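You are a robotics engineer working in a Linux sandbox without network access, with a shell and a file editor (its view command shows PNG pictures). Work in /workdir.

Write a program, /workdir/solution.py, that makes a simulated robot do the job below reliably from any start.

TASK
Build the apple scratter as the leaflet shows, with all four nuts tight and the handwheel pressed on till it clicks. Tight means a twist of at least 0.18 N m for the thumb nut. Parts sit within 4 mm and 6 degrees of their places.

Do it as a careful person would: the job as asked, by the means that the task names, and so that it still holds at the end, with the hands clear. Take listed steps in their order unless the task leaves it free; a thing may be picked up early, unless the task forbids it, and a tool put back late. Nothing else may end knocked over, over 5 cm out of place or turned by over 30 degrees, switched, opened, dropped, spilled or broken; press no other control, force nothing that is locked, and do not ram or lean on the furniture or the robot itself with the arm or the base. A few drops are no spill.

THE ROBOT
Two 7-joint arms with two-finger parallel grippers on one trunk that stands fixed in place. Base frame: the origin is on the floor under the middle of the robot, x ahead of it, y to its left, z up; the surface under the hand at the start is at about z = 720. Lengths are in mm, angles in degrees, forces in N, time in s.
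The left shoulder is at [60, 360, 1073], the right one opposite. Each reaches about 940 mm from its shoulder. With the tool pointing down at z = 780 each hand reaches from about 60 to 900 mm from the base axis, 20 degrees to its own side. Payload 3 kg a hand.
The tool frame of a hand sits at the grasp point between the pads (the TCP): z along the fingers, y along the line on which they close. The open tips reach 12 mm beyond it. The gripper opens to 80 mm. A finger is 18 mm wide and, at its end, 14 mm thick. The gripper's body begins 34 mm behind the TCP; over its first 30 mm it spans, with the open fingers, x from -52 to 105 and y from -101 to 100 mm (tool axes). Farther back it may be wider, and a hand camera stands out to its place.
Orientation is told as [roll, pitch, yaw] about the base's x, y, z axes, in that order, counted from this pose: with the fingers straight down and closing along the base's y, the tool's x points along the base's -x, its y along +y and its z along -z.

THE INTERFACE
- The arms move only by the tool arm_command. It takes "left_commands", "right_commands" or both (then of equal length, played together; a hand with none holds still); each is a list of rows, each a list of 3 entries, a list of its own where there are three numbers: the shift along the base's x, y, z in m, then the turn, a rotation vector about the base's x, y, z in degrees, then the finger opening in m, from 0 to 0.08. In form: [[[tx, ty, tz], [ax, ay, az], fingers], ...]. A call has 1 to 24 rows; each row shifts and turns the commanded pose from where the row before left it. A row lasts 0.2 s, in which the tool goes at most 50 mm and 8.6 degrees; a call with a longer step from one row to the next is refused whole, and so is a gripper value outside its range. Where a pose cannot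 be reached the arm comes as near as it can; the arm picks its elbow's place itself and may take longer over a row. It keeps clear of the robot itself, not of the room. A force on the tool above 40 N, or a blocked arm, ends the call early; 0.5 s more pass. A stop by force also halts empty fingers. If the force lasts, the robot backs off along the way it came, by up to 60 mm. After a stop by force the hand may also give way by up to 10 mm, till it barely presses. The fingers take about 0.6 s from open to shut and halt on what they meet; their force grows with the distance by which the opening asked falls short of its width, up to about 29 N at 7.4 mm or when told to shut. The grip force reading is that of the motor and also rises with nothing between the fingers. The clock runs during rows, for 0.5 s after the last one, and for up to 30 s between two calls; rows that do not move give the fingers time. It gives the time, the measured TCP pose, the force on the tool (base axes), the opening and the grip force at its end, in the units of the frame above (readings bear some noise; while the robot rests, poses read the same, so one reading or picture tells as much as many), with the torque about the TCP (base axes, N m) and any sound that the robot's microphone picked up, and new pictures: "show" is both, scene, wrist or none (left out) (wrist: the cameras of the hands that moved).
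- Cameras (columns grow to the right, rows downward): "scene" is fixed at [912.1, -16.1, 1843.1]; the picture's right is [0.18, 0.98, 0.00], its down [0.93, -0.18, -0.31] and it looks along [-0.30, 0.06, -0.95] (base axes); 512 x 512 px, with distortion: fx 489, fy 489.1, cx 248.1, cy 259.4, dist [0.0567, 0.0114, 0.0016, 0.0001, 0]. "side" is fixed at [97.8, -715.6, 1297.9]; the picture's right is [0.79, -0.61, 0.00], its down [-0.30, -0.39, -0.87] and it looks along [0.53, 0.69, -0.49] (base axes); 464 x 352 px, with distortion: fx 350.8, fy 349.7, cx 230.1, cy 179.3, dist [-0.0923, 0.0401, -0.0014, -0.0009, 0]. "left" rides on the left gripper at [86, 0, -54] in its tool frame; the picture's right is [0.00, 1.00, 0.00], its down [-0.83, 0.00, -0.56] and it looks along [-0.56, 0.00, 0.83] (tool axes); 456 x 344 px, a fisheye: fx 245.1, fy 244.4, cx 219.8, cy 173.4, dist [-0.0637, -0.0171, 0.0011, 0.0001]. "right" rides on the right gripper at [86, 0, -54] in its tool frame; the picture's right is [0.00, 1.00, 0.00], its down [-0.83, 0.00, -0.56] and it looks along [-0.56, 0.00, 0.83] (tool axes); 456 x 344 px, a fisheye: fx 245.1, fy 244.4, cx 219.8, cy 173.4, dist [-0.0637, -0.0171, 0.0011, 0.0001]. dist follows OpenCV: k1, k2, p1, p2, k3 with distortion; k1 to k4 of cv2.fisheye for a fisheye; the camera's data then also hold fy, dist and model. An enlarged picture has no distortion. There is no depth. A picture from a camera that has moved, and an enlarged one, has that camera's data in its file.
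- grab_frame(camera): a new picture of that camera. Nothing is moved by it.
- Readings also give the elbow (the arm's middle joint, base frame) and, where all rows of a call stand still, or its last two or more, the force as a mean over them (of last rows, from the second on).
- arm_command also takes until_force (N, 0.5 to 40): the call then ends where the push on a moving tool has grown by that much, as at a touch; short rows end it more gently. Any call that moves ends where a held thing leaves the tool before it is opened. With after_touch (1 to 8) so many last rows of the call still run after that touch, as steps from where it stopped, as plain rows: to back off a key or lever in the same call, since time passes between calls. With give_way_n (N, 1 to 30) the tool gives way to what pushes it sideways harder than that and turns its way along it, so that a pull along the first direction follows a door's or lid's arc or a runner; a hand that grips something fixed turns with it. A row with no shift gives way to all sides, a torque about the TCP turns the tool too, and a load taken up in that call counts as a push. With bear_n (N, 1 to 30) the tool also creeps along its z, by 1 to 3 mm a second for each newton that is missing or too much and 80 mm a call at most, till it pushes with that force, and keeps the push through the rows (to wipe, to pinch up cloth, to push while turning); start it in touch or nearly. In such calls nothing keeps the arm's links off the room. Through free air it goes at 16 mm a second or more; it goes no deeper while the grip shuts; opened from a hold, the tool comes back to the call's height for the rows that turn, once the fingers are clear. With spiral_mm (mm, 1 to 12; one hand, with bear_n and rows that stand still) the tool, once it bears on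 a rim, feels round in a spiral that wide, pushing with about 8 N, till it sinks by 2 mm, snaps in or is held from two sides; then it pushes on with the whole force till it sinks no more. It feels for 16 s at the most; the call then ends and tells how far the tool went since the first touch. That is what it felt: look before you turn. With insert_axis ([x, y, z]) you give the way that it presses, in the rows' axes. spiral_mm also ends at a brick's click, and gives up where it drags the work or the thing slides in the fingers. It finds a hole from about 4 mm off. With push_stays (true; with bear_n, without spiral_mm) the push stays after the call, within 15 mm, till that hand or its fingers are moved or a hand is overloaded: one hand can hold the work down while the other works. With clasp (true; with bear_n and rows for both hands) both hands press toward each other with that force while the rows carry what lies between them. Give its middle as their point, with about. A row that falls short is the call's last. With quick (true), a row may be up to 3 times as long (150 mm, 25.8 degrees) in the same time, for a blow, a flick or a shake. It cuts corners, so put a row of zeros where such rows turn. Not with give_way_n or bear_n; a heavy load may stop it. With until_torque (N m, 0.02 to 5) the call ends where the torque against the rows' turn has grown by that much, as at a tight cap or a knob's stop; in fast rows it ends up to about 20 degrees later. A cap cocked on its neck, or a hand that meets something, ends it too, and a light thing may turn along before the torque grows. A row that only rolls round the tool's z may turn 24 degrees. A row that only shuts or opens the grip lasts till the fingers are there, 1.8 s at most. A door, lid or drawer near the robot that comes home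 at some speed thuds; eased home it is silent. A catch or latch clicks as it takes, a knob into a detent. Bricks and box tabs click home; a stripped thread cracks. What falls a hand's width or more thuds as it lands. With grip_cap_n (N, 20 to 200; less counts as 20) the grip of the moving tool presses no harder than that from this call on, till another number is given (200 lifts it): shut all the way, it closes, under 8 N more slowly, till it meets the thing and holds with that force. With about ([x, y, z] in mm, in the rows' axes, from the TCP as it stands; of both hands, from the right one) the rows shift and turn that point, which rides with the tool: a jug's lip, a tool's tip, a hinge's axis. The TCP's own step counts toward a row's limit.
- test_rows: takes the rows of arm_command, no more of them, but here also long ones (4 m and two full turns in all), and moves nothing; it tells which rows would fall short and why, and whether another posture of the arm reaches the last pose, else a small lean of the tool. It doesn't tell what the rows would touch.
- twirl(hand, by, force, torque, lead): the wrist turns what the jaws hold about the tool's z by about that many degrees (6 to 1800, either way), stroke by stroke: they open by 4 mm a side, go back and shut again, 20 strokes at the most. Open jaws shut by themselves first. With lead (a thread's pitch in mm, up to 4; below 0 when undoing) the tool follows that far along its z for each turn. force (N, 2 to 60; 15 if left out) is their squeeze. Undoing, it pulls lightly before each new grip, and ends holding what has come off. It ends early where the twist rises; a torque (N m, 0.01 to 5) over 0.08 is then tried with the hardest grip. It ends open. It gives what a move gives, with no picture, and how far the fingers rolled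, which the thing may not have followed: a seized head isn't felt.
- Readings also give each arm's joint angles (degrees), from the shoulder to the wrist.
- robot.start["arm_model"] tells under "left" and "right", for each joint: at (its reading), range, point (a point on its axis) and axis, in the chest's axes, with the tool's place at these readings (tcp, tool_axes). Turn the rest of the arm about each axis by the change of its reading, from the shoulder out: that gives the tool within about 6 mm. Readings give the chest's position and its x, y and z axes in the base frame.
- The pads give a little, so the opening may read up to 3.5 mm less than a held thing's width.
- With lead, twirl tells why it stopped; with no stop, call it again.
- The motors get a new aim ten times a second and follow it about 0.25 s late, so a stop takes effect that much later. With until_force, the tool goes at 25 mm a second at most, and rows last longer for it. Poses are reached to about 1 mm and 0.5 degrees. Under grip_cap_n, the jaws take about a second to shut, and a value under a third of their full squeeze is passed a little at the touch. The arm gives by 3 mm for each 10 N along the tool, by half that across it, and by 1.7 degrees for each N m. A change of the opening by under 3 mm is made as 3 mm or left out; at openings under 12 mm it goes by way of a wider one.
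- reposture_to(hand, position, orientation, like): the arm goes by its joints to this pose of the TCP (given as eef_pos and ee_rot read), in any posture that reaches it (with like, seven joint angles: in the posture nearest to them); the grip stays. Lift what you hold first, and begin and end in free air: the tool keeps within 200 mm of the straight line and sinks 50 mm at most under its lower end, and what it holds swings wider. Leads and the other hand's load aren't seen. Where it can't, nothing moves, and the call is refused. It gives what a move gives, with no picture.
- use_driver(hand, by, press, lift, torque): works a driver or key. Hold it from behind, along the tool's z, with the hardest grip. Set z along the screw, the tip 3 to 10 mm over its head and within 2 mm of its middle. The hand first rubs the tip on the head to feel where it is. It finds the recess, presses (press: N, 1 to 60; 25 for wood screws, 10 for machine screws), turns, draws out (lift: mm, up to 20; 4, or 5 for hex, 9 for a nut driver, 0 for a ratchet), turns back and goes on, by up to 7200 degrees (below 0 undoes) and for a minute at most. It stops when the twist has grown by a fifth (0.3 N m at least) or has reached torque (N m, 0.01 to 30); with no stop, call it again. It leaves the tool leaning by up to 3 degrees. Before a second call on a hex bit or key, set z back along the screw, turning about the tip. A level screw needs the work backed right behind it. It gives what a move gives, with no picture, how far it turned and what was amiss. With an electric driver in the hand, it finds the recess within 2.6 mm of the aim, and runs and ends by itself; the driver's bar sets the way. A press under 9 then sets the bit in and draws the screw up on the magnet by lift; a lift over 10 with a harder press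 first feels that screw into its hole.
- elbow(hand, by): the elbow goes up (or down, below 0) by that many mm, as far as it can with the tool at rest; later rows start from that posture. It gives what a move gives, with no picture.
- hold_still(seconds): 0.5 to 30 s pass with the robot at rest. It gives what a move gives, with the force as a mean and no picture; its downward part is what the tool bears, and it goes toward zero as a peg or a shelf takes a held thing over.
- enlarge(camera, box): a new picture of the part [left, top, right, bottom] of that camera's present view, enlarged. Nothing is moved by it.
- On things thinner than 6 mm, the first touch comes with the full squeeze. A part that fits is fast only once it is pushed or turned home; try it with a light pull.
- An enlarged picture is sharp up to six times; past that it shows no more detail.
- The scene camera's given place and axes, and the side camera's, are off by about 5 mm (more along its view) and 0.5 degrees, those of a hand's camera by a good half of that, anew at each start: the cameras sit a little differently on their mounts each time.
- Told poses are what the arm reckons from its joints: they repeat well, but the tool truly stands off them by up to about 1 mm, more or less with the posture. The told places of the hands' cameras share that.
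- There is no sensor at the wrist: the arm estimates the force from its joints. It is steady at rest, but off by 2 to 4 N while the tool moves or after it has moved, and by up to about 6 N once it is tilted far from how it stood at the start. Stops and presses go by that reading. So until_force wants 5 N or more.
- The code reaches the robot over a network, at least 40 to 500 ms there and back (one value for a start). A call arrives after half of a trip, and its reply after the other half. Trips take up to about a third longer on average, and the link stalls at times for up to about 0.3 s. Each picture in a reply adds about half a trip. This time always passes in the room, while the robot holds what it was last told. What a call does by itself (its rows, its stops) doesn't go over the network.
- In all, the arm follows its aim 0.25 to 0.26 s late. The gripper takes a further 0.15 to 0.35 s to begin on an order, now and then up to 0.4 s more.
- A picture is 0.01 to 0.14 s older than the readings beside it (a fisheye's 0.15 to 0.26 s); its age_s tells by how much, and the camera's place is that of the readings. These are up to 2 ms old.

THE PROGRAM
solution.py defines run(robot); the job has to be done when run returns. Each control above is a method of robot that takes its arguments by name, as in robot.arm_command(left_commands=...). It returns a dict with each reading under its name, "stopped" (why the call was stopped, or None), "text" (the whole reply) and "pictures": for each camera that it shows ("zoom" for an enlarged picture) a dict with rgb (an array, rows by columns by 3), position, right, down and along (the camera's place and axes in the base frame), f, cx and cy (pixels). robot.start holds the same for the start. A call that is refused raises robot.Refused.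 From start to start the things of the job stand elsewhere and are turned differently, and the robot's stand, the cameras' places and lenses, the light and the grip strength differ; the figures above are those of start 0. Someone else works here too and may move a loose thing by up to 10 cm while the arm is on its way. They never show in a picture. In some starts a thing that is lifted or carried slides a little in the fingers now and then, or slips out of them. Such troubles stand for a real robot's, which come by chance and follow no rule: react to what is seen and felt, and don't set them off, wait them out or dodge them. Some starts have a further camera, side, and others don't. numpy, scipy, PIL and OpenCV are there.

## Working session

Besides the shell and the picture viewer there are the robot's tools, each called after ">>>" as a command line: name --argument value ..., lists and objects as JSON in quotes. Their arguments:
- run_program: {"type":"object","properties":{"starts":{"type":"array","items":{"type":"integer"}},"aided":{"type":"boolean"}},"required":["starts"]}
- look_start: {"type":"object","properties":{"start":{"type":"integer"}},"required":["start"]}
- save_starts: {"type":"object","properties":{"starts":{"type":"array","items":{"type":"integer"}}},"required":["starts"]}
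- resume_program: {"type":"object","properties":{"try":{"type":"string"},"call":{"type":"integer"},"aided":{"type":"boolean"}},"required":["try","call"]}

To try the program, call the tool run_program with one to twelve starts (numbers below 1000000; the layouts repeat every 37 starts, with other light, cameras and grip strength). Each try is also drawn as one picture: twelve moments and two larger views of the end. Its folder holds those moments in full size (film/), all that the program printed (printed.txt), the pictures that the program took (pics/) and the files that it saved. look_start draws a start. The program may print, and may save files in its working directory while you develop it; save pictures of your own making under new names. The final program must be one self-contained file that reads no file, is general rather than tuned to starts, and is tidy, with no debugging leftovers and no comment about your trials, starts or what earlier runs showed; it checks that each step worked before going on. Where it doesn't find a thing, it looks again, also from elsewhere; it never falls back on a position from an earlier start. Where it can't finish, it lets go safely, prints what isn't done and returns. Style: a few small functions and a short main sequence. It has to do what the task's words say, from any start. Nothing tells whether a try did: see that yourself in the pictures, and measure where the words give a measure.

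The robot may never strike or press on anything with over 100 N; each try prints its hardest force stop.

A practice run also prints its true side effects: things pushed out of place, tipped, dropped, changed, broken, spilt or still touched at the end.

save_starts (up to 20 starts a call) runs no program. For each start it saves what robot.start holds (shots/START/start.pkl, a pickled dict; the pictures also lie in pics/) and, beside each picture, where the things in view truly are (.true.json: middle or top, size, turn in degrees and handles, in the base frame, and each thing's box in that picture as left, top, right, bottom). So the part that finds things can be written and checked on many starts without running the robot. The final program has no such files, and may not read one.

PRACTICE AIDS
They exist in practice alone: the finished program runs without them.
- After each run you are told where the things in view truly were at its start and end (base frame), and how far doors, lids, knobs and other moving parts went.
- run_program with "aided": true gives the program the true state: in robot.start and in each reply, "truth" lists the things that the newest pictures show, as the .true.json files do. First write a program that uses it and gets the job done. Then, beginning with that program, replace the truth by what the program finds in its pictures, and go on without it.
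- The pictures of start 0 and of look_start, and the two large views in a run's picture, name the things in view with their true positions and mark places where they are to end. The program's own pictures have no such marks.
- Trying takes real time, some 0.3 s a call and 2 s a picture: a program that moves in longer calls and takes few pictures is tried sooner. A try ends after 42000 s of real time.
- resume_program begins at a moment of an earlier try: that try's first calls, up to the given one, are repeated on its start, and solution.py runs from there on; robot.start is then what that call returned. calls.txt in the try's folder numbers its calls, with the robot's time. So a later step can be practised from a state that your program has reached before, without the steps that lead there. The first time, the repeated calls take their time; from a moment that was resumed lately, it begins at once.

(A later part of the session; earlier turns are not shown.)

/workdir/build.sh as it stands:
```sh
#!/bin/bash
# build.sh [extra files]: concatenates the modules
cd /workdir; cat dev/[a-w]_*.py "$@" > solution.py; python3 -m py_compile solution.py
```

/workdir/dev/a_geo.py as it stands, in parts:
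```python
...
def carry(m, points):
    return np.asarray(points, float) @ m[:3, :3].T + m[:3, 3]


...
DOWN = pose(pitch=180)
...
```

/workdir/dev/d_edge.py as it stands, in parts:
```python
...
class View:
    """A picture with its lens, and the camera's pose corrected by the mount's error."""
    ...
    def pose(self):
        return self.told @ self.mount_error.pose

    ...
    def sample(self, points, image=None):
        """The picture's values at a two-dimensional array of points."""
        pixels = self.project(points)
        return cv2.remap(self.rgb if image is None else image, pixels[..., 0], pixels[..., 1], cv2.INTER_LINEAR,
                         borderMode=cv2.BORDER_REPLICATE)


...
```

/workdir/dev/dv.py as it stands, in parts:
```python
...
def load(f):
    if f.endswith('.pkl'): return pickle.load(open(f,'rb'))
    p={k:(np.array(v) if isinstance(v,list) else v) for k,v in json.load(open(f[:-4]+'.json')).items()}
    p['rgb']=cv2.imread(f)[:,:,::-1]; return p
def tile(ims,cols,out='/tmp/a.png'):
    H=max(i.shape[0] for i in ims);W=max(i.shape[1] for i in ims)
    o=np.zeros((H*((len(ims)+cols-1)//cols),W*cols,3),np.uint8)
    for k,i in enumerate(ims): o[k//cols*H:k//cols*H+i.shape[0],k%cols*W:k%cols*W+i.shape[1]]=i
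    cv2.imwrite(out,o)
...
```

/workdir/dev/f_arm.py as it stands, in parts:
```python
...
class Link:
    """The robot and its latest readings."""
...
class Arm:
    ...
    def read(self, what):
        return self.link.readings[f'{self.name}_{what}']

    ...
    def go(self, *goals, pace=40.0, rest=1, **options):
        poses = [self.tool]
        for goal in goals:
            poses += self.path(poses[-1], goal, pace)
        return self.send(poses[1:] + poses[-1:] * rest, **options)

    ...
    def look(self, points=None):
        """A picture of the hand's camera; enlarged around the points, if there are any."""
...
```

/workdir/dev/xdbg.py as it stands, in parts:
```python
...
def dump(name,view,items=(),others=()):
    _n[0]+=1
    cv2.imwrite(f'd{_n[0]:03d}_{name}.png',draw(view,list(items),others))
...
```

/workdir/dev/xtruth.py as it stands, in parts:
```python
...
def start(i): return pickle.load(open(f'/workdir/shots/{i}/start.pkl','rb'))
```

```bash
cd /workdir; cat dev/dv.py dev/xtruth.py dev/xdbg.py dev/x1.py dev/x2.py
```

```text
import glob,pickle,json,sys,time,os
for _f in sorted(glob.glob('/workdir/dev/[a-w]_*.py')): exec(compile(open(_f).read(),_f,'exec'))
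np.set_printoptions(suppress=True,precision=2,linewidth=200)
def load(f):
    if f.endswith('.pkl'): return pickle.load(open(f,'rb'))
    p={k:(np.array(v) if isinstance(v,list) else v) for k,v in json.load(open(f[:-4]+'.json')).items()}
    p['rgb']=cv2.imread(f)[:,:,::-1]; return p
def tile(ims,cols,out='/tmp/a.png'):
    H=max(i.shape[0] for i in ims);W=max(i.shape[1] for i in ims)
    o=np.zeros((H*((len(ims)+cols-1)//cols),W*cols,3),np.uint8)
    for k,i in enumerate(ims): o[k//cols*H:k//cols*H+i.shape[0],k%cols*W:k%cols*W+i.shape[1]]=i
    cv2.imwrite(out,o)
def draw(view,items,others=(),scale=1,label='',gamma=0.75):
    im=(255*(view.rgb[:,:,::-1]/255)**gamma).astype(np.uint8).copy()
    if scale!=1: im=cv2.resize(im,None,fx=scale,fy=scale,interpolation=cv2.INTER_CUBIC)
    for e in gather([view],items,others,2):
        w=e.nearest(np.zeros(e.count),max(0.4,e.pixel))[1]
        for q,k in zip((view.project(e.points)+.5)*scale-.5,w):
            cv2.circle(im,(int(q[0]*16),int(q[1]*16)),14,(255,255,0) if k>.4 else (255,0,255),-1,cv2.LINE_AA,4)
    cv2.putText(im,label,(3,14),0,.45,(0,255,255))
    return im
def ortho(view,frame,half,size=540,grid=10,label='',gamma=0.7):
    s=size/(2*half); u=(np.arange(size)+.5)/s-half
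    U,V=np.meshgrid(u,-u)
    im=view.sample(carry(frame,np.dstack([U,V,0*U])))[:,:,::-1]
    im=np.clip(255*(im/255.)**gamma,0,255).astype(np.uint8).copy()
    for g in np.arange(-(half//grid)*grid,half+1,grid):
        for g2 in np.arange(-(half//grid)*grid,half+1,grid):
            cv2.circle(im,(int((g+half)*s),int((g2+half)*s)),1,(255,255,0) if g and g2 else (255,0,255),-1)
        if g%(2*grid)==0:
            cv2.putText(im,'%d'%g,(int((g+half)*s)-8,size-3),0,.35,(0,255,255)); cv2.putText(im,'%d'%g,(0,int((half-g)*s)+3),0,.35,(0,255,255))
    cv2.putText(im,label,(30,14),0,.5,(0,0,255))
    return im
def show(m): return '(%.1f %.1f %.1f | %.2f %.2f %.2f)'%(*m[:3,3],*Rotation.from_matrix(m[:3,:3]).as_euler('xyz',degrees=True))
NAMES={'scratter base':'base','pulp dish':'dish','oak cheek':'cheek','top rail':'rail','bronze bush':'bush','breast board':'board','studded drum':'drum','green hopper':'hopper','thumb nut':'nut','red handwheel':'wheel'}
def layout(i):
    seen={}
    for f in glob.glob(f'/workdir/shots/{i}/pics/*.true.json'):
        for t in json.load(open(f))['things']: seen[(t['name'],tuple(t['centre']))]=t
    out=[]
    for t in seen.values():
        k=NAMES[t['name']]
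        out.append((k,pose(t['centre'][0],t['centre'][1]+16.5,758,yaw=-90) if k=='drum' else pose(*t['centre'][:2],t['foot_top_z'][0],yaw=t['yaw'])))
    return out
def start(i): return pickle.load(open(f'/workdir/shots/{i}/start.pkl','rb'))

import pickle, time
np.set_printoptions(suppress=True,precision=2,linewidth=200)
def show(m): return '(%.1f %.1f %.1f | %.2f %.2f %.2f)'%(*m[:3,3],*Rotation.from_matrix(m[:3,:3]).as_euler('xyz',degrees=True))
def draw(view,items,others=(),scale=1,label='',gamma=0.75):
    im=(255*(view.rgb[:,:,::-1]/255)**gamma).astype(np.uint8).copy()
    if scale!=1: im=cv2.resize(im,None,fx=scale,fy=scale,interpolation=cv2.INTER_CUBIC)
    for e in gather([view],items,others,2):
        w=e.nearest(np.zeros(e.count),max(0.4,e.pixel))[1]
        for q,k in zip((view.project(e.points)+.5)*scale-.5,w):
            cv2.circle(im,(int(q[0]*16),int(q[1]*16)),12,(255,255,0) if k>.4 else (255,0,255),-1,cv2.LINE_AA,4)
    cv2.putText(im,label,(3,28),0,.45,(0,255,255))
    return im
_n=[0]
def dump(name,view,items=(),others=()):
    _n[0]+=1
    cv2.imwrite(f'd{_n[0]:03d}_{name}.png',draw(view,list(items),others))
_call=Link.call
def _logged(self,name,**a):
    r=_call(self,name,**a)
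    self.count=getattr(self,'count',0)+1
    known=('stops so far','taken','stopped','text','time_s','truth','pictures','chest position','chest axes')
    skip=('eef_pos','ee_rot','_force','ft_torque','finger_gap','joint angles','_elbow','mean force',"about the tool's z of")
    extra={k:v for k,v in r.items() if k not in known and not k.startswith('stopped') and not k.endswith(skip)}
    if name not in('enlarge','test_rows') and (r.get('stopped') or extra): print(f'   [{self.count}] {name} stopped={str(r.get("stopped"))[:70]} {extra}')
    return r
Link.call=_logged
def st(arm,tag=''):
    print(f'   {tag} #{arm.link.count} t={arm.link.readings["time_s"]} {arm.name} {show(arm.tool@DOWN)} F={arm.read("force")} T={arm.read("ft_torque")} gap={arm.read("finger_gap")} grip={arm.read("grip_force")}')

SLOTS=dict(dish=pose(z=15),cheekR=pose(60,0,18),cheekL=pose(-60,0,18,yaw=180))
def truth(link,name):
    return [pose(*t['centre'][:2],t['foot_top_z'][0],yaw=t['yaw']) for t in link.robot.start['truth'] if t['name']==name]
FLAT=(3,3,0,0,0,3)
def calibrate(arm,base,others):
    views=[]
    for yaw in (0,80,-80,-160):
        arm.go(pose(*base[:2,3],1010,yaw=arm.side*yaw)@DOWN,rest=3)
        views.append(arm.look())
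    it=single('base',base,FLAT)
    refine(views,[it],others,[arm.mount_error],rounds=(5,4,3,2,1.5,1,.7))
    print(arm.name,'mount',as_step(arm.mount_error.pose),show(it.pose),it.match)
    for v in views: dump('cal',v,[it],others)
    return it.pose
def pick(arm,kind,where,grasp,opening,others,hover=90):
    arm.opening=opening
    top=(where@grasp).copy(); top[2,3]=1010
    here=arm.tool.copy(); here[2,3]=1010
    arm.go(here,top,raised(where@grasp,hover),rest=3)
    it=single(kind,where,(3,3,.3,0,0,3))
    v=arm.look(carry(where,SHAPES[kind].corners)); search([v],it,others,np.array([4,4,0,0,0,3])); it.guess=it.pose.copy(); refine([v],[it],others)
    print(kind,'seen',show(it.pose),it.match,it.seen); dump(kind,v,[it],others)
    arm.go(raised(it.pose@grasp,25),it.pose@grasp,pace=20,rest=2); arm.settle(it.pose@grasp,.6); st(arm,'at grasp')
    arm.fingers(0); st(arm,'closed')
    grip=inv(arm.tool)@it.pose
    grip=inhand(arm,kind,grip,others)
    arm.go(raised(arm.tool,30),pace=10,rest=3); st(arm,'lifted')
    return inhand(arm,kind,grip,others)
def inhand(arm,kind,grip,others):
    v=arm.look(carry(arm.tool@grip,SHAPES[kind].corners))
    it=Item([(SHAPES[kind],grip)],arm.tool,(2,1,2,.5,3,.7)); refine([v],[it],others,rounds=(2,1,.5))
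    print('   in hand moved',as_step(inv(arm.tool)@it.pose),it.match,it.seen,'cam-tool',as_step(inv(arm.tool)@v.tool)); dump('held',v,[it],others)
    return inv(arm.tool)@it.pose@grip
def place(arm,kind,grip,base,slot,entry,placed,others):
    goal=lambda lift: raised(base@slot,lift)@inv(grip)
    here=arm.tool.copy(); top=goal(0); here[2,3]=top[2,3]=max(goal(entry+25)[2,3],raised(pose(z=900)@inv(grip),0)[2,3])
    arm.go(here,top,goal(entry+6),rest=2)
    for k in range(2):
        arm.settle(goal(entry+5))
        v=arm.look()
        b=Item([(SHAPES['base'],np.eye(4))]+placed,base,(2,2,.7,.05,.05,1)); h=Item([(SHAPES[kind],grip)],arm.tool,(.7,.3,.7,.1,1,.3))
        refine([v],[b,h],others,rounds=(2,1,.6)); dump('aim',v,[b,h],others)
        print('   base',show(b.pose),round(b.match,2),'held moved',as_step(inv(arm.tool)@h.pose),round(h.match,2))
        base=b.pose; grip=inv(arm.tool)@h.pose@grip
    arm.settle(goal(entry+3)); print('   err',as_step(inv(goal(entry+3))@arm.tool)); st(arm,'hover')
    for lift in [entry,entry-2,entry-4][:max(1,int(entry//2))]:
        s=arm.go(goal(lift),pace=2,rest=2,until_force=6); st(arm,f'down {lift}')
        if s: break
    grip=inhand(arm,kind,grip,others)
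    s=arm.go(raised(arm.tool,goal(-2)[2,3]-arm.tool[2,3]),pace=10,rest=1,until_force=8); st(arm,'down'); print('   height above slot',(inv(base@slot)@arm.tool@grip)[2,3])
    inhand(arm,kind,grip,others)
    arm.fingers(arm.read('finger_gap')+10); arm.go(raised(arm.tool,120),pace=20,rest=3)
    v=arm.look(); it=single(kind,base@slot,(2,2,2,1,1,1)); b=Item([(SHAPES['base'],np.eye(4))]+placed,base,(2,2,.7,.05,.05,1)); refine([v],[b,it],others,rounds=(2,1,.6)); dump('placed',v,[b,it],others)
    print('   placed',as_step(inv(b.pose@slot)@it.pose),it.match,'base',show(b.pose))
    placed.append((SHAPES[kind],inv(b.pose)@it.pose))
    return b.pose
def run(robot):
    link=Link(robot); L,R=Arm(link,'left'),Arm(link,'right')
    base=truth(link,'scratter base')[0]; cheeks=truth(link,'oak cheek')
    others=[(SHAPES['cheek'],c) for c in cheeks]
    L.go(pose(400,480,1050)@DOWN)
    calibrate(R,base,others); R.go(pose(400,-480,1050)@DOWN)
    base=calibrate(L,base,others)
    placed=[]
    dish=truth(link,'pulp dish')[0]
    g=pick(L,'dish',dish,pose(-41.2,-15,25,yaw=90)@DOWN,30,others)
    base=place(L,'dish',g,base,SLOTS['dish'],3,placed,others)
    g=pick(L,'cheek',cheeks[0],pose(0,-23,88,yaw=90)@DOWN,36,others[1:],70)
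    base=place(L,'cheek',g,base,SLOTS['cheekR'],ROD_TOP-18,placed,others[1:])
    g=pick(L,'cheek',cheeks[1],pose(0,23,88,yaw=-90)@DOWN,36,[],70)
    base=place(L,'cheek',g,base,SLOTS['cheekL'],ROD_TOP-18,placed,[])
    print('STATE',repr([L.mount_error.pose.round(5).tolist(),R.mount_error.pose.round(5).tolist(),base.round(5).tolist()]))

import json,glob
def truth1(name):
    seen={}
    for f in glob.glob('/workdir/shots/1/pics/*.true.json'):
        for t in json.load(open(f))['things']: seen[(t['name'],tuple(t['centre']))]=t
    return [pose(*t['centre'][:2],t['foot_top_z'][0],yaw=t['yaw']) for t in seen.values() if t['name']==name]
class S: pass
def wake(robot,f):
    s0=pickle.load(open('/workdir/shots/1/start.pkl','rb'))
    class Rb:
        start={**s0,**{k:v for k,v in robot.start.items() if k!='pictures'}}
        def __getattr__(self,n): return getattr(robot,n)
    link=Link(Rb()); L,R=Arm(link,'left'),Arm(link,'right')
    d=pickle.load(open(f,'rb'))
    L.mount_error.pose,R.mount_error.pose=d['mounts']; S.base=d['base']; S.placed=d['placed']; link.count=d['count']; S.L,S.R,S.link=L,R,link; S.extra=d.get('extra')
    link.call('hold_still',seconds=0.5); L.opening=min(80,L.read('finger_gap')); R.opening=min(80,R.read('finger_gap'))
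    return L,R
def save(extra=None):
    pickle.dump(dict(mounts=(S.L.mount_error.pose,S.R.mount_error.pose),base=S.base,placed=S.placed,count=S.link.count,extra=extra),open(f'state_{S.link.count}.pkl','wb')); print('saved',S.link.count)
def built(spread=(2,2,.7,.05,.05,1)): return Item([(SHAPES['base'],np.eye(4))]+[(SHAPES[k],m) for k,m in S.placed],S.base,spread)
def park(arm):
    here=arm.tool.copy(); here[2,3]=max(1010,here[2,3]); arm.go(here,pose(400,480*arm.side,1050)@DOWN)
def pick(arm,kind,where,grasp,opening,others=(),hover=70,lift=30,spread=(3,3,.3,0,0,3),rng=(4,4,0,0,0,3)):
    arm.opening=opening
    top=(where@grasp).copy(); top[2,3]=1010
    here=arm.tool.copy(); here[2,3]=1010
    arm.go(here,top,raised(where@grasp,hover),rest=3)
    it=single(kind,where,spread)
    v=arm.look(carry(where,SHAPES[kind].corners)); search([v],it,others,np.array(rng)); it.guess=it.pose.copy(); refine([v],[it],others)
    print(kind,'seen',show(it.pose),round(it.match,2),round(it.seen,2)); dump(kind,v,[it],others)
    arm.go(raised(it.pose@grasp,25),it.pose@grasp,pace=20,rest=2); arm.settle(it.pose@grasp,.6); st(arm,'at grasp')
    arm.fingers(0); st(arm,'closed')
    grip=inv(arm.tool)@it.pose
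    grip=inhand(arm,kind,grip,others)
    arm.go(raised(arm.tool,lift),pace=10,rest=3); st(arm,'lifted')
    return inhand(arm,kind,grip,others)
def inhand(arm,kind,grip,others=()):
    v=arm.look(carry(arm.tool@grip,SHAPES[kind].corners))
    it=Item([(SHAPES[kind],grip)],arm.tool,(2,1,2,.5,3,.7)); refine([v],[it],others,rounds=(2,1,.5))
    print('   in hand moved',as_step(inv(arm.tool)@it.pose),round(it.match,2),round(it.seen,2)); dump('held',v,[it],others)
    return inv(arm.tool)@it.pose@grip
def aim(arm,kind,grip,slot,entry,hover=5,others=()):
    goal=lambda lift: raised(S.base@slot,lift)@inv(grip)
    here=arm.tool.copy(); top=goal(0); here[2,3]=top[2,3]=1010
    arm.go(here,top,goal(entry+hover+1),rest=2)
    for k in range(2):
        arm.settle(goal(entry+hover))
        v=arm.look()
        b=built(); h=Item([(SHAPES[kind],grip)],arm.tool,(.7,.3,.7,.1,1,.3))
        refine([v],[b,h],others,rounds=(2,1,.6)); dump('aim',v,[b,h],others)
        print('   base',show(b.pose),round(b.match,2),'held moved',as_step(inv(arm.tool)@h.pose),round(h.match,2))
        S.base=b.pose; grip=inv(arm.tool)@h.pose@grip
    return grip
def place(arm,kind,grip,slot,entry,others=(),wider=10):
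    grip=aim(arm,kind,grip,slot,entry,others=others)
    goal=lambda lift: raised(S.base@slot,lift)@inv(grip)
    arm.settle(goal(entry+3)); print('   err',as_step(inv(goal(entry+3))@arm.tool))
    s=arm.go(goal(entry-4),pace=2,rest=2,until_force=6); st(arm,f'entered')
    if not s:
        s=arm.go(raised(arm.tool,goal(-3)[2,3]-arm.tool[2,3]),pace=5,rest=1,until_force=8); st(arm,'down')
    print('   off slot',as_step(inv(S.base@slot)@arm.tool@grip))
    grip=inhand(arm,kind,grip,others)
    if (inv(S.base@slot)@arm.tool@grip)[2,3]>4: save(grip); raise Trouble('blocked')
    arm.fingers(min(80,arm.read('finger_gap')+wider)); arm.go(raised(arm.tool,80),pace=20,rest=3)
    v=arm.look(); it=single(kind,S.base@slot,(2,2,2,1,1,1)); b=built(); refine([v],[b,it],others,rounds=(2,1,.6)); dump('placed',v,[b,it],others)
    print('   placed',as_step(inv(b.pose@slot)@it.pose),round(it.match,2),'base',show(b.pose))
    S.placed.append((kind,slot)); S.base=b.pose; save()
```

```bash
cd /workdir; cat dev/x2a.py; ls runs; ls runs/016* | head -30; cat dev/xlib.py | head -80; python3 -c "
import pickle
s=pickle.load(open('shots/1/start.pkl','rb'))
for k,v in s.items():
    if k=='pictures': print(k,{a:list(b.keys()) for a,b in v.items()})
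    elif k=='text': print(k,len(v))
    else: print(k,v)
"
```

```text
def run(robot):
    L,R=wake(robot,'/workdir/runs/015_start1/state_432.pkl')
    R.opening=0; g=S.extra
    slot=pose(89.5,0,113)@pose(pitch=90); ax=S.base[:3,0]; Z=[0,0,0]
    for k in range(14):
        r=S.link.call('arm_command',right_commands=[[(-ax*.0012).tolist(),Z,0]]+[[Z,Z,0]]*3,left_commands=[[(ax*(.0006 if k>1 else 0)).tolist(),Z,.04]]+[[Z,Z,.04]]*3)
        print(k,'R',round((inv(S.base@slot)@R.tool@g)[2,3],2),round(np.dot(R.read('force'),ax),1),'L',carry(inv(S.base),L.tool[:3,3]),round(np.dot(L.read('force'),ax),1))
        if r.get('heard') or r['stopped']: break
    g2=inhand(R,'wheel',g); save(g)
    S.link.call('grab_frame',camera='side')
    L.opening=40; L.go(raised(L.tool@pose(z=-40),20)); R.fingers(44); R.go(R.tool@pose(z=-70),pace=15,rest=3)
    v=R.look(); b=built((2,2,1,.05,.05,1)); w=single('wheel',S.base@slot,(1,1,3,1,1,20)); refine([v],[b,w],rounds=(2,1,.6)); dump('end',v,[b,w]); print(as_step(inv(b.pose@slot)@w.pose),w.match,show(b.pose))
    R.go(raised(R.tool,100),pose(*carry(S.base,(100,-86,260)),yaw=heading(S.base)+90)@DOWN,rest=3)
    v=R.look(carry(S.base,[(60,-30,80),(130,30,150)])); dump('top',v)
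003_start1
004_start1
005_start1
006_start1
007_start1
008_start1
009_start1
010_start1
011_start1
012_start1
013_start1
014_start1
015_start1
016_start1
calls.txt
d001_held.png
d002_end.png
d003_top.png
film
film.png
pics
printed.txt
solution.py
state_445.pkl
import numpy as np, cv2, pickle, time
from scipy.spatial.transform import Rotation as Rot
R0=np.diag([-1.,1,-1])
def rpy(r,p,y): return Rot.from_euler('xyz',[r,p,y],degrees=True).as_matrix()@R0
CAM_P=np.array([86.,0,-54]); 
def project(p,X):
    X=np.atleast_2d(np.asarray(X,float))-p['position']
    x,y,z=X@p['right'],X@p['down'],X@p['along']
    fy=p.get('fy',p['f'])
    if p.get('model')=='fisheye':
        r=np.hypot(x,y)+1e-9; th=np.arctan2(r,z); k=p['dist']
        d=th*(1+k[0]*th**2+k[1]*th**4+k[2]*th**6+k[3]*th**8)
        a,b=d*x/r,d*y/r
    else:
        a,b=x/z,y/z
        if 'dist' in p:
            k=p['dist']; r2=a*a+b*b; g=1+k[0]*r2+k[1]*r2**2+k[4]*r2**3
            a,b=a*g+2*k[2]*a*b+k[3]*(r2+2*a*a), b*g+k[2]*(r2+2*b*b)+2*k[3]*a*b
    return np.c_[p['f']*a+p['cx'],fy*b+p['cy']]
class X:
    def __init__(s,robot):
        s.r=robot; s.last=robot.start; s.gap={'left':80,'right':80}; s.pics=dict(robot.start['pictures']); s.truth={}
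        s.note(robot.start)
    def note(s,r):
        if 'left_eef_pos' in r: s.last=r
        s.pics.update(r.get('pictures') or {})
        if r.get('truth'): s.truth=r['truth']
        return r
    def pose(s,h): return np.array(s.last[h+'_eef_pos']),rpy(*s.last[h+'_ee_rot'])
    def move(s,h,p=None,R=None,gap=None,step=40,turn=8,rest=2,**kw):
        p0,Q=s.pose(h)
        p=p0 if p is None else np.asarray(p,float); R=Q if R is None else R
        if gap is not None: s.gap[h]=gap
        d=p-p0; w=Rot.from_matrix(R@Q.T).as_rotvec(degrees=True)
        n=int(max(1,np.ceil(np.linalg.norm(d)/step),np.ceil(np.linalg.norm(w)/turn)))
        rows=[[(d/n/1000).tolist(),(w/n).tolist(),s.gap[h]/1000]]*n+[[[0,0,0],[0,0,0],s.gap[h]/1000]]*rest
        while rows:
            r=s.note(s.r.arm_command(**{h+'_commands':rows[:24]},**kw)); rows=rows[24:]
            if r['stopped']: print('stopped',r['stopped']); break
        return r
    def cam_to(s,h,target,dist,yaw,pitch):
        R=rpy(0,pitch,yaw)
        al=R@np.array([-0.5624,0,0.8269])
        p=np.asarray(target)-al*dist-R@CAM_P
        r=s.move(h,p,R,rest=4)
        print('cam_to',h,p.round(0),'err',(s.pose(h)[0]-p).round(1))
    def zoom(s,h,target,rad,name=None):
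        if h in('left','right'):
            p,R=s.pose(h); c=dict(s.r.start['pictures'][h]); 
            c.update(position=p+R@CAM_P,right=R@[0,1,0],down=R@[-0.8269,0,-0.5624],along=R@[-0.5624,0,0.8269])
        else: c=s.r.start['pictures'][h]
        u,v=project(c,target)[0]; k=rad*c['f']/np.linalg.norm(np.asarray(target)-c['position'])
        H,W=c['rgb'].shape[:2]
        box=[int(max(0,u-k)),int(max(0,v-k)),int(min(W,u+k)),int(min(H,v+k))]
        r=s.note(s.r.enlarge(camera=h,box=box))
        if name: 
            cv2.imwrite(name+'.png',r['pictures']['zoom']['rgb'][:,:,::-1]); pickle.dump(r['pictures']['zoom'],open(name+'.pkl','wb'))
        return r
stopped None
text 648
time_s 0.0
left_eef_pos [563.8, 252.2, 1068.0]
left_ee_rot [0.0, 0.0, 0.0]
left_force [0.0, 0.0, 0.0]
left_ft_torque [0.0, 0.0, 0.0]
left_finger_gap 80.0
left_grip_force 0.1
left_joint angles [7.3, -5.3, 4.7, 125.2, 0.5, 60.0, 11.7]
left_elbow [111.1, 347.1, 1395.1]
right_eef_pos [584.5, -337.2, 1009.0]
right_ee_rot [0.0, 0.0, 0.0]
right_force [0.0, 0.0, 0.0]
right_ft_torque [0.0, 0.0, 0.0]
right_finger_gap 80.0
right_grip_force 0.0
right_joint angles [3.4, 0.3, -0.9, 127.9, 0.0, 51.8, 2.5]
right_elbow [143.9, -356.1, 1389.1]
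chest position [0.0, -0.0, 1073.0]
chest axes [[1.0, 0.0, 0.0], [0.0, 1.0, 0.0], [0.0, 0.0, 1.0]]
pictures {'scene': ['position', 'right', 'down', 'along', 'f', 'cx', 'cy', 'fy', 'dist', 'model', 'age_s', 'rgb'], 'right': ['position', 'right', 'down', 'along', 'f', 'cx', 'cy', 'fy', 'dist', 'model', 'age_s', 'rgb'], 'left': ['position', 'right', 'down', 'along', 'f', 'cx', 'cy', 'fy', 'dist', 'model', 'age_s', 'rgb'], 'side': ['position', 'right', 'down', 'along', 'f', 'cx', 'cy', 'fy', 'dist', 'model', 'age_s', 'rgb']}
arm_model {'left': {'at': [7.29, -5.31, 4.7, 125.24, 0.46, 60.03, 11.74], 'range': [[-164.0, 164.0], [-99.0, 99.0], [-164.0, 164.0], [6.0, 174.0], [-164.0, 164.0], [-33.0, 179.0], [-209.0, 119.0]], 'point': [[60.0, 360.0, 0.0], [60.0, 360.0, 0.0], [31.0, 363.7, 314.6], [111.3, 346.6, 322.3], [477.3, 270.0, 202.1], [477.3, 270.0, 202.1], [563.5, 252.1, 95.1]], 'axis': [[0.0, 0.0, -1.0], [0.1269, 0.9919, 0.0], [0.0919, -0.0118, -0.9957], [0.2073, 0.9782, 0.0076], [-0.8484, 0.176, 0.4992], [0.2034, 0.9791, 0.0006], [-0.0005, -0.0005, 1.0]], 'slides': [False, False, False, False, False, False, False], 'tcp': [563.6, 252.2, -4.9], 'tool_axes': [[-1.0, -0.0001, -0.0005], [-0.0001, 1.0, 0.0005], [0.0005, 0.0005, -1.0]]}, 'right': {'at': [3.4, 0.3, -0.9, 127.9, 0.01, 51.78, 2.51], 'range': [[-164.0, 164.0], [-99.0, 99.0], [-164.0, 164.0], [6.0, 174.0], [-164.0, 164.0], [-33.0, 179.0], [-209.0, 119.0]], 'point': [[60.0, -360.0, 0.0], [60.0, -360.0, 0.0], [61.6, -359.9, 316.0], [144.0, -356.3, 315.6], [496.5, -341.0, 143.0], [496.5, -341.0, 143.0], [584.5, -337.1, 36.0]], 'axis': [[0.0, 0.0, 1.0], [-0.0593, 0.9982, 0.0], [0.0051, 0.0003, 1.0], [-0.0435, 0.9991, -0.0001], [0.7851, 0.0342, -0.6184], [-0.0434, 0.9991, 0.0], [0.0004, 0.0, -1.0]], 'slides': [False, False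, False, False, False, False, False], 'tcp': [584.5, -337.1, -64.0], 'tool_axes': [[-1.0, 0.0003, -0.0004], [0.0003, 1.0, 0.0], [0.0004, 0.0, -1.0]]}}
```

View /workdir/start0/pics/000_scene.png

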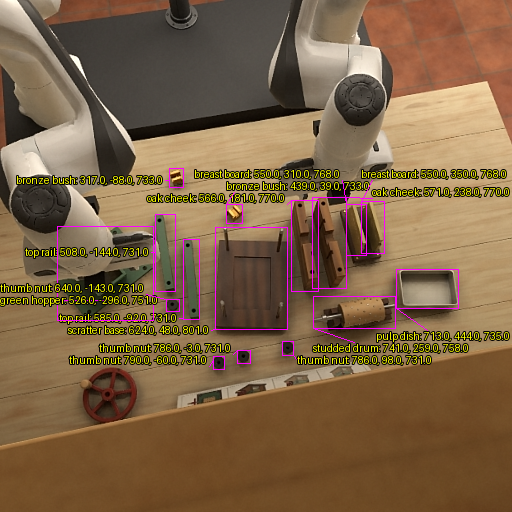

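View /workdir/start0/pics/000_side.png

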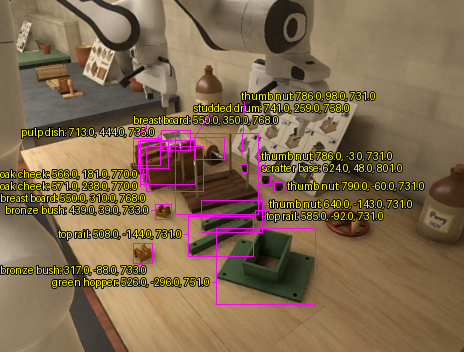

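```bash
cd /workdir; cat mont.py; cat > /tmp/m1.py <<'E'
exec(open('/workdir/dev/dv.py').read()); exec(open('/workdir/dev/xtruth.py').read())
ims=[]
for i in range(37):
    s=start(i); v=View(s['pictures']['scene'])
    u=(np.arange(330)+.5)*4-660; w=(np.arange(200)+.5)*4+250
    U,W=np.meshgrid(u,w)
    im=v.sample(np.dstack([W,U,0*U+730]))[:,:,::-1]
    im=np.clip(im,0,255).astype(np.uint8).copy()
    cv2.putText(im,str(i),(3,14),0,.5,(0,255,255)); ims.append(im)
tile(ims[:20],4,'/tmp/a.png'); tile(ims[20:],4,'/tmp/b.png')
E
python3 /tmp/m1.py
```

```text
import sys,cv2,numpy as np
# usage: mont.py out cols scale files...
out,cols,sc=sys.argv[1],int(sys.argv[2]),float(sys.argv[3]); fs=sys.argv[4:]
ims=[cv2.imread(f) for f in fs]
ims=[cv2.resize(i,None,fx=sc,fy=sc,interpolation=cv2.INTER_CUBIC if sc>1 else cv2.INTER_AREA) for i in ims]
H=max(i.shape[0] for i in ims);W=max(i.shape[1] for i in ims)
o=np.zeros((H*((len(ims)+cols-1)//cols),W*cols,3),np.uint8)
for k,i in enumerate(ims):
    y,x=k//cols*H,k%cols*W
    o[y:y+i.shape[0],x:x+i.shape[1]]=i
    cv2.putText(o,fs[k].split('/')[-1][:-4],(x+3,y+14),0,0.45,(0,255,255),1)
cv2.imwrite(out,o)
```

View /tmp/a.png

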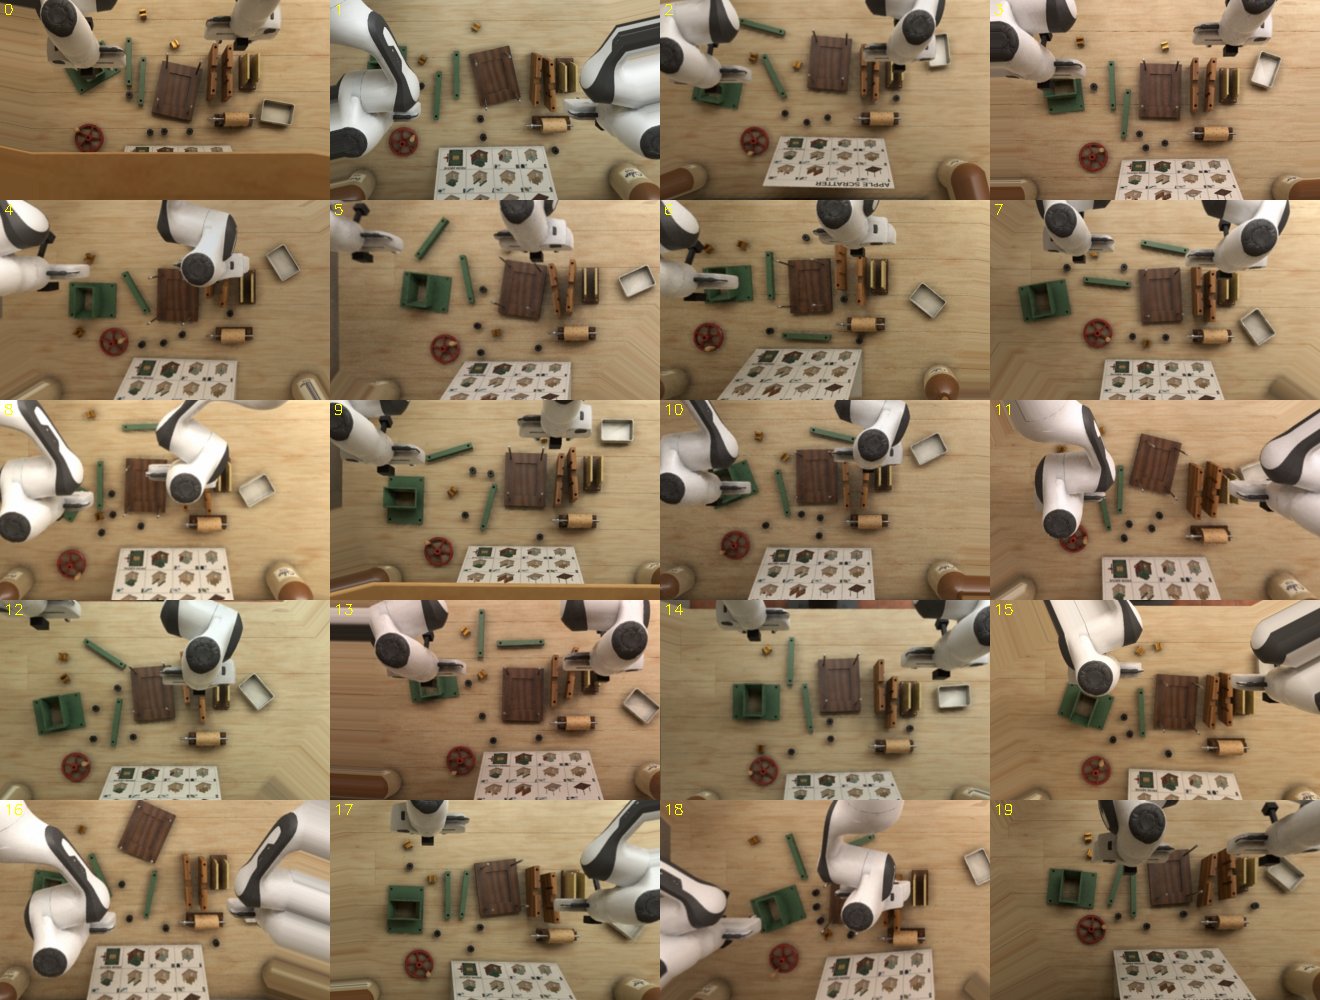

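View /tmp/b.png

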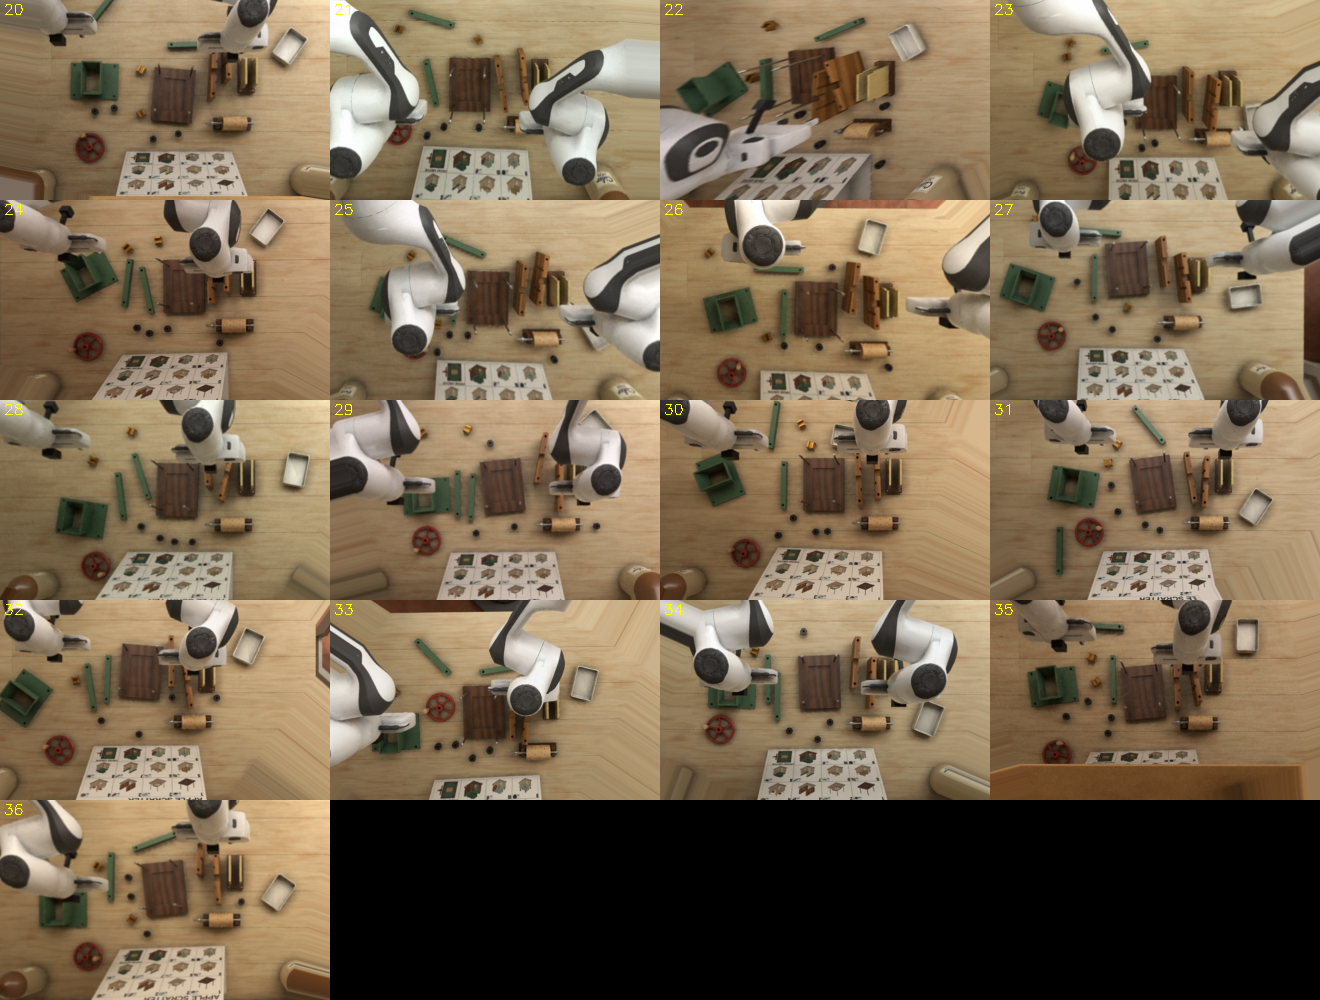

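```bash
cd /workdir; cat > dev/x3.py <<'E'

def run(robot):
    link=Link(robot); L,R=Arm(link,'left'),Arm(link,'right')
    t=[t for t in robot.start['truth'] if t['name']=='scratter base']
    out=[]
    def shot(arm,tag,points=None):
        real=arm.view
        def keep(p):
            v=real(p); out.append(dict(hand=arm.name,tag=tag,picture={**v.lens,'rgb':p['rgb']},gap=arm.read('finger_gap'),tool=arm.tool,truth=link.readings.get('truth'),elbow=arm.read('elbow'),joints=arm.read('joint angles'))); return v
        arm.view=keep; arm.look(points); arm.view=real
    R.go(pose(400,-480,1080)@DOWN)
    for arm in (L,R):
        s=arm.side
        for x,y in ((360,430),(640,430),(640,110),(360,110)):
            arm.go(pose(x,s*y,1080)@DOWN,rest=3,pace=48); shot(arm,'survey')
        t=t or [t for o in out for t in o['truth'] if t['name']=='scratter base']
        base=pose(*t[0]['centre'][:2],720,yaw=t[0]['yaw'])
        if arm is L:
            for end in (-1,1):
                b=base@pose(yaw=90*end)
                goal=b@pose(190,0,290,yaw=180)@DOWN
                if 250<goal[0,3]<760:
                    arm.go(goal,rest=3,pace=48); shot(arm,f'plate{end}',carry(b,[(105,-82,0),(105,82,20)]))
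        for yaw in (80,0,-80,-160):
            arm.go(pose(*base[:2,3],1010,yaw=s*yaw)@DOWN,rest=3,pace=48); shot(arm,'cal')
        if arm is L: arm.go(pose(400,480*s,1080)@DOWN,pace=48)
    pickle.dump(out,open('views.pkl','wb'))
E
./build.sh dev/xdbg.py dev/x3.py
```

```text
(no output)
```

>>> run_program --starts '[0,11,16,22]' --aided true

```text
start 0: the program ran to its end; ended at 70 s after 36 calls; force stops 0; side effects: none; picture: runs/017_start0/film.png
truly, at the start (base frame, mm): scratter base middle [624.0, 48.0, 801.0], turned -102.0 degrees; pulp dish middle [713.0, 444.0, 735.0], turned 170.0 degrees; oak cheek middle [566.0, 181.0, 770.0], turned -93.0 degrees; top rail middle [585.0, -92.0, 731.0], turned -94.0 degrees; bronze bush middle [439.0, 39.0, 733.0], turned -150.0 degrees; oak cheek middle [571.0, 238.0, 770.0], turned 90.0 degrees; top rail middle [508.0, -144.0, 731.0], turned -90.0 degrees; bronze bush middle [317.0, -88.0, 733.0], turned -82.0 degrees; breast board middle [550.0, 350.0, 768.0], turned 0.0 degrees; breast board middle [550.0, 310.0, 768.0], turned 0.0 degrees; studded drum middle [741.0, 259.0, 758.0], turned 180.0 degrees; green hopper middle [526.0, -296.0, 751.0], turned 30.0 degrees; thumb nut middle [640.0, -143.0, 731.0], turned 31.0 degrees; thumb nut middle [786.0, -3.0, 731.0], turned -24.0 degrees; thumb nut middle [790.0, -60.0, 731.0], turned -126.0 degrees; thumb nut middle [786.0, 98.0, 731.0], turned -17.0 degrees
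truly, at the end (base frame, mm): scratter base middle [624.0, 48.0, 801.0], turned -102.0 degrees; pulp dish middle [713.0, 444.0, 735.0], turned 170.0 degrees; oak cheek middle [566.0, 181.0, 770.0], turned -93.0 degrees; top rail middle [585.0, -92.0, 731.0], turned -94.0 degrees; bronze bush middle [439.0, 39.0, 733.0], turned -150.0 degrees; oak cheek middle [571.0, 238.0, 770.0], turned 90.0 degrees; top rail middle [508.0, -144.0, 731.0], turned -90.0 degrees; bronze bush middle [317.0, -88.0, 733.0], turned -82.0 degrees; breast board middle [550.0, 350.0, 768.0], turned 0.0 degrees; breast board middle [550.0, 310.0, 768.0], turned 0.0 degrees; studded drum middle [741.0, 259.0, 758.0], turned 180.0 degrees; green hopper middle [526.0, -296.0, 751.0], turned 30.0 degrees; thumb nut middle [640.0, -143.0, 731.0], turned 31.0 degrees; thumb nut middle [786.0, -3.0, 731.0], turned -24.0 degrees; thumb nut middle [790.0, -60.0, 731.0], turned -126.0 degrees; thumb nut middle [786.0, 98.0, 731.0], turned -17.0 degrees

start 11: the program ran to its end; ended at 72 s after 40 calls; force stops 0; side effects: none; picture: runs/017_start11/film.png
truly, at the start (base frame, mm): scratter base middle [512.0, 4.0, 801.0], turned 77.0 degrees; pulp dish middle [549.0, 411.0, 735.0], turned 20.0 degrees; oak cheek middle [605.0, 147.0, 770.0], turned -93.0 degrees; top rail middle [615.0, -137.0, 731.0], turned -92.0 degrees; bronze bush middle [456.0, -371.0, 733.0], turned 160.0 degrees; oak cheek middle [598.0, 211.0, 770.0], turned 83.0 degrees; top rail middle [685.0, -201.0, 731.0], turned -78.0 degrees; bronze bush middle [380.0, -215.0, 733.0], turned 21.0 degrees; breast board middle [600.0, 300.0, 768.0], turned 0.0 degrees; breast board middle [600.0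, 260.0, 768.0], turned 0.0 degrees; studded drum middle [791.0, 209.0, 758.0], turned 180.0 degrees; green hopper middle [623.0, -370.0, 751.0], turned 18.0 degrees; thumb nut middle [719.0, 20.0, 731.0], turned 146.0 degrees; thumb nut middle [771.0, -11.0, 731.0], turned 3.0 degrees; thumb nut middle [753.0, -101.0, 731.0], turned -144.0 degrees; thumb nut middle [810.0, -121.0, 731.0], turned 122.0 degrees
truly, at the end (base frame, mm): scratter base middle [512.0, 4.0, 801.0], turned 77.0 degrees; pulp dish middle [549.0, 411.0, 735.0], turned 20.0 degrees; oak cheek middle [605.0, 147.0, 770.0], turned -93.0 degrees; top rail middle [615.0, -137.0, 731.0], turned -92.0 degrees; bronze bush middle [456.0, -371.0, 733.0], turned 160.0 degrees; oak cheek middle [598.0, 211.0, 770.0], turned 83.0 degrees; top rail middle [685.0, -201.0, 731.0], turned -78.0 degrees; bronze bush middle [380.0, -215.0, 733.0], turned 21.0 degrees; breast board middle [600.0, 300.0, 768.0], turned 0.0 degrees; breast board middle [600.0, 260.0, 768.0], turned 0.0 degrees; studded drum middle [791.0, 209.0, 758.0], turned 180.0 degrees; green hopper middle [623.0, -370.0, 751.0], turned 18.0 degrees; thumb nut middle [719.0, 20.0, 731.0], turned 146.0 degrees; thumb nut middle [771.0, -11.0, 731.0], turned 3.0 degrees; thumb nut middle [753.0, -101.0, 731.0], turned -144.0 degrees; thumb nut middle [810.0, -121.0, 731.0], turned 122.0 degrees

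start 16: the program ran to its end; ended at 75 s after 38 calls; force stops 0; side effects: none; picture: runs/017_start16/film.png
truly, at the start (base frame, mm): scratter base middle [384.0, -56.0, 801.0], turned -114.0 degrees; pulp dish middle [704.0, 396.0, 735.0], turned 178.0 degrees; oak cheek middle [572.0, 100.0, 770.0], turned -87.0 degrees; top rail middle [562.0, -243.0, 731.0], turned 114.0 degrees; bronze bush middle [478.0, -365.0, 733.0], turned -128.0 degrees; oak cheek middle [583.0, 160.0, 770.0], turned 90.0 degrees; top rail middle [638.0, -43.0, 731.0], turned -101.0 degrees; bronze bush middle [375.0, -314.0, 733.0], turned 157.0 degrees; breast board middle [550.0, 250.0, 768.0], turned 0.0 degrees; breast board middle [550.0, 210.0, 768.0], turned 0.0 degrees; studded drum middle [741.0, 159.0, 758.0], turned 180.0 degrees; green hopper middle [621.0, -420.0, 751.0], turned 171.0 degrees; thumb nut middle [833.0, 219.0, 731.0], turned -24.0 degrees; thumb nut middle [772.0, 18.0, 731.0], turned 96.0 degrees; thumb nut middle [733.0, -127.0, 731.0], turned 61.0 degrees; thumb nut middle [595.0, -157.0, 731.0], turned 146.0 degrees
truly, at the end (base frame, mm): scratter base middle [384.0, -56.0, 801.0], turned -114.0 degrees; pulp dish middle [704.0, 396.0, 735.0], turned 178.0 degrees; oak cheek middle [572.0, 100.0, 770.0], turned -87.0 degrees; top rail middle [562.0, -243.0, 731.0], turned 114.0 degrees; bronze bush middle [478.0, -365.0, 733.0], turned -128.0 degrees; oak cheek middle [583.0, 160.0, 770.0], turned 90.0 degrees; top rail middle [638.0, -43.0, 731.0], turned -101.0 degrees; bronze bush middle [375.0, -314.0, 733.0], turned 157.0 degrees; breast board middle [550.0, 250.0, 768.0], turned 0.0 degrees; breast board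 middle [550.0, 210.0, 768.0], turned 0.0 degrees; studded drum middle [741.0, 159.0, 758.0], turned 180.0 degrees; green hopper middle [621.0, -420.0, 751.0], turned 171.0 degrees; thumb nut middle [833.0, 219.0, 731.0], turned -24.0 degrees; thumb nut middle [772.0, 18.0, 731.0], turned 96.0 degrees; thumb nut middle [733.0, -127.0, 731.0], turned 61.0 degrees; thumb nut middle [595.0, -157.0, 731.0], turned 146.0 degrees

start 22: the program ran to its end; ended at 79 s after 40 calls; force stops 0; side effects: none; picture: runs/017_start22/film.png
truly, at the start (base frame, mm): scratter base middle [537.0, -54.0, 801.0], turned -86.0 degrees; pulp dish middle [404.0, 329.0, 735.0], turned -61.0 degrees; oak cheek middle [584.0, 67.0, 770.0], turned -92.0 degrees; top rail middle [355.0, 52.0, 731.0], turned 23.0 degrees; bronze bush middle [338.0, -227.0, 733.0], turned -38.0 degrees; oak cheek middle [536.0, 137.0, 770.0], turned 108.0 degrees; top rail middle [565.0, -241.0, 731.0], turned -88.0 degrees; bronze bush middle [544.0, -292.0, 733.0], turned -14.0 degrees; breast board middle [550.0, 250.0, 768.0], turned 0.0 degrees; breast board middle [550.0, 210.0, 768.0], turned 0.0 degrees; studded drum middle [741.0, 159.0, 758.0], turned 180.0 degrees; green hopper middle [596.0, -445.0, 751.0], turned 35.0 degrees; thumb nut middle [888.0, 217.0, 731.0], turned -5.0 degrees; thumb nut middle [658.0, 234.0, 731.0], turned 48.0 degrees; thumb nut middle [809.0, -23.0, 731.0], turned -92.0 degrees; thumb nut middle [690.0, -103.0, 731.0], turned 93.0 degrees
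truly, at the end (base frame, mm): scratter base middle [537.0, -54.0, 801.0], turned -86.0 degrees; pulp dish middle [404.0, 329.0, 735.0], turned -61.0 degrees; oak cheek middle [584.0, 67.0, 770.0], turned -92.0 degrees; top rail middle [355.0, 52.0, 731.0], turned 23.0 degrees; bronze bush middle [338.0, -227.0, 733.0], turned -38.0 degrees; oak cheek middle [536.0, 137.0, 770.0], turned 108.0 degrees; top rail middle [565.0, -241.0, 731.0], turned -88.0 degrees; bronze bush middle [544.0, -292.0, 733.0], turned -14.0 degrees; breast board middle [550.0, 250.0, 768.0], turned 0.0 degrees; breast board middle [550.0, 210.0, 768.0], turned 0.0 degrees; studded drum middle [741.0, 159.0, 758.0], turned 180.0 degrees; green hopper middle [596.0, -445.0, 751.0], turned 35.0 degrees; thumb nut middle [888.0, 217.0, 731.0], turned -5.0 degrees; thumb nut middle [658.0, 234.0, 731.0], turned 48.0 degrees; thumb nut middle [809.0, -23.0, 731.0], turned -92.0 degrees; thumb nut middle [690.0, -103.0, 731.0], turned 93.0 degrees
```

```bash
cd /workdir; ls runs | tail -5
```

```text
016_start1
017_start0
017_start11
017_start16
017_start22
```

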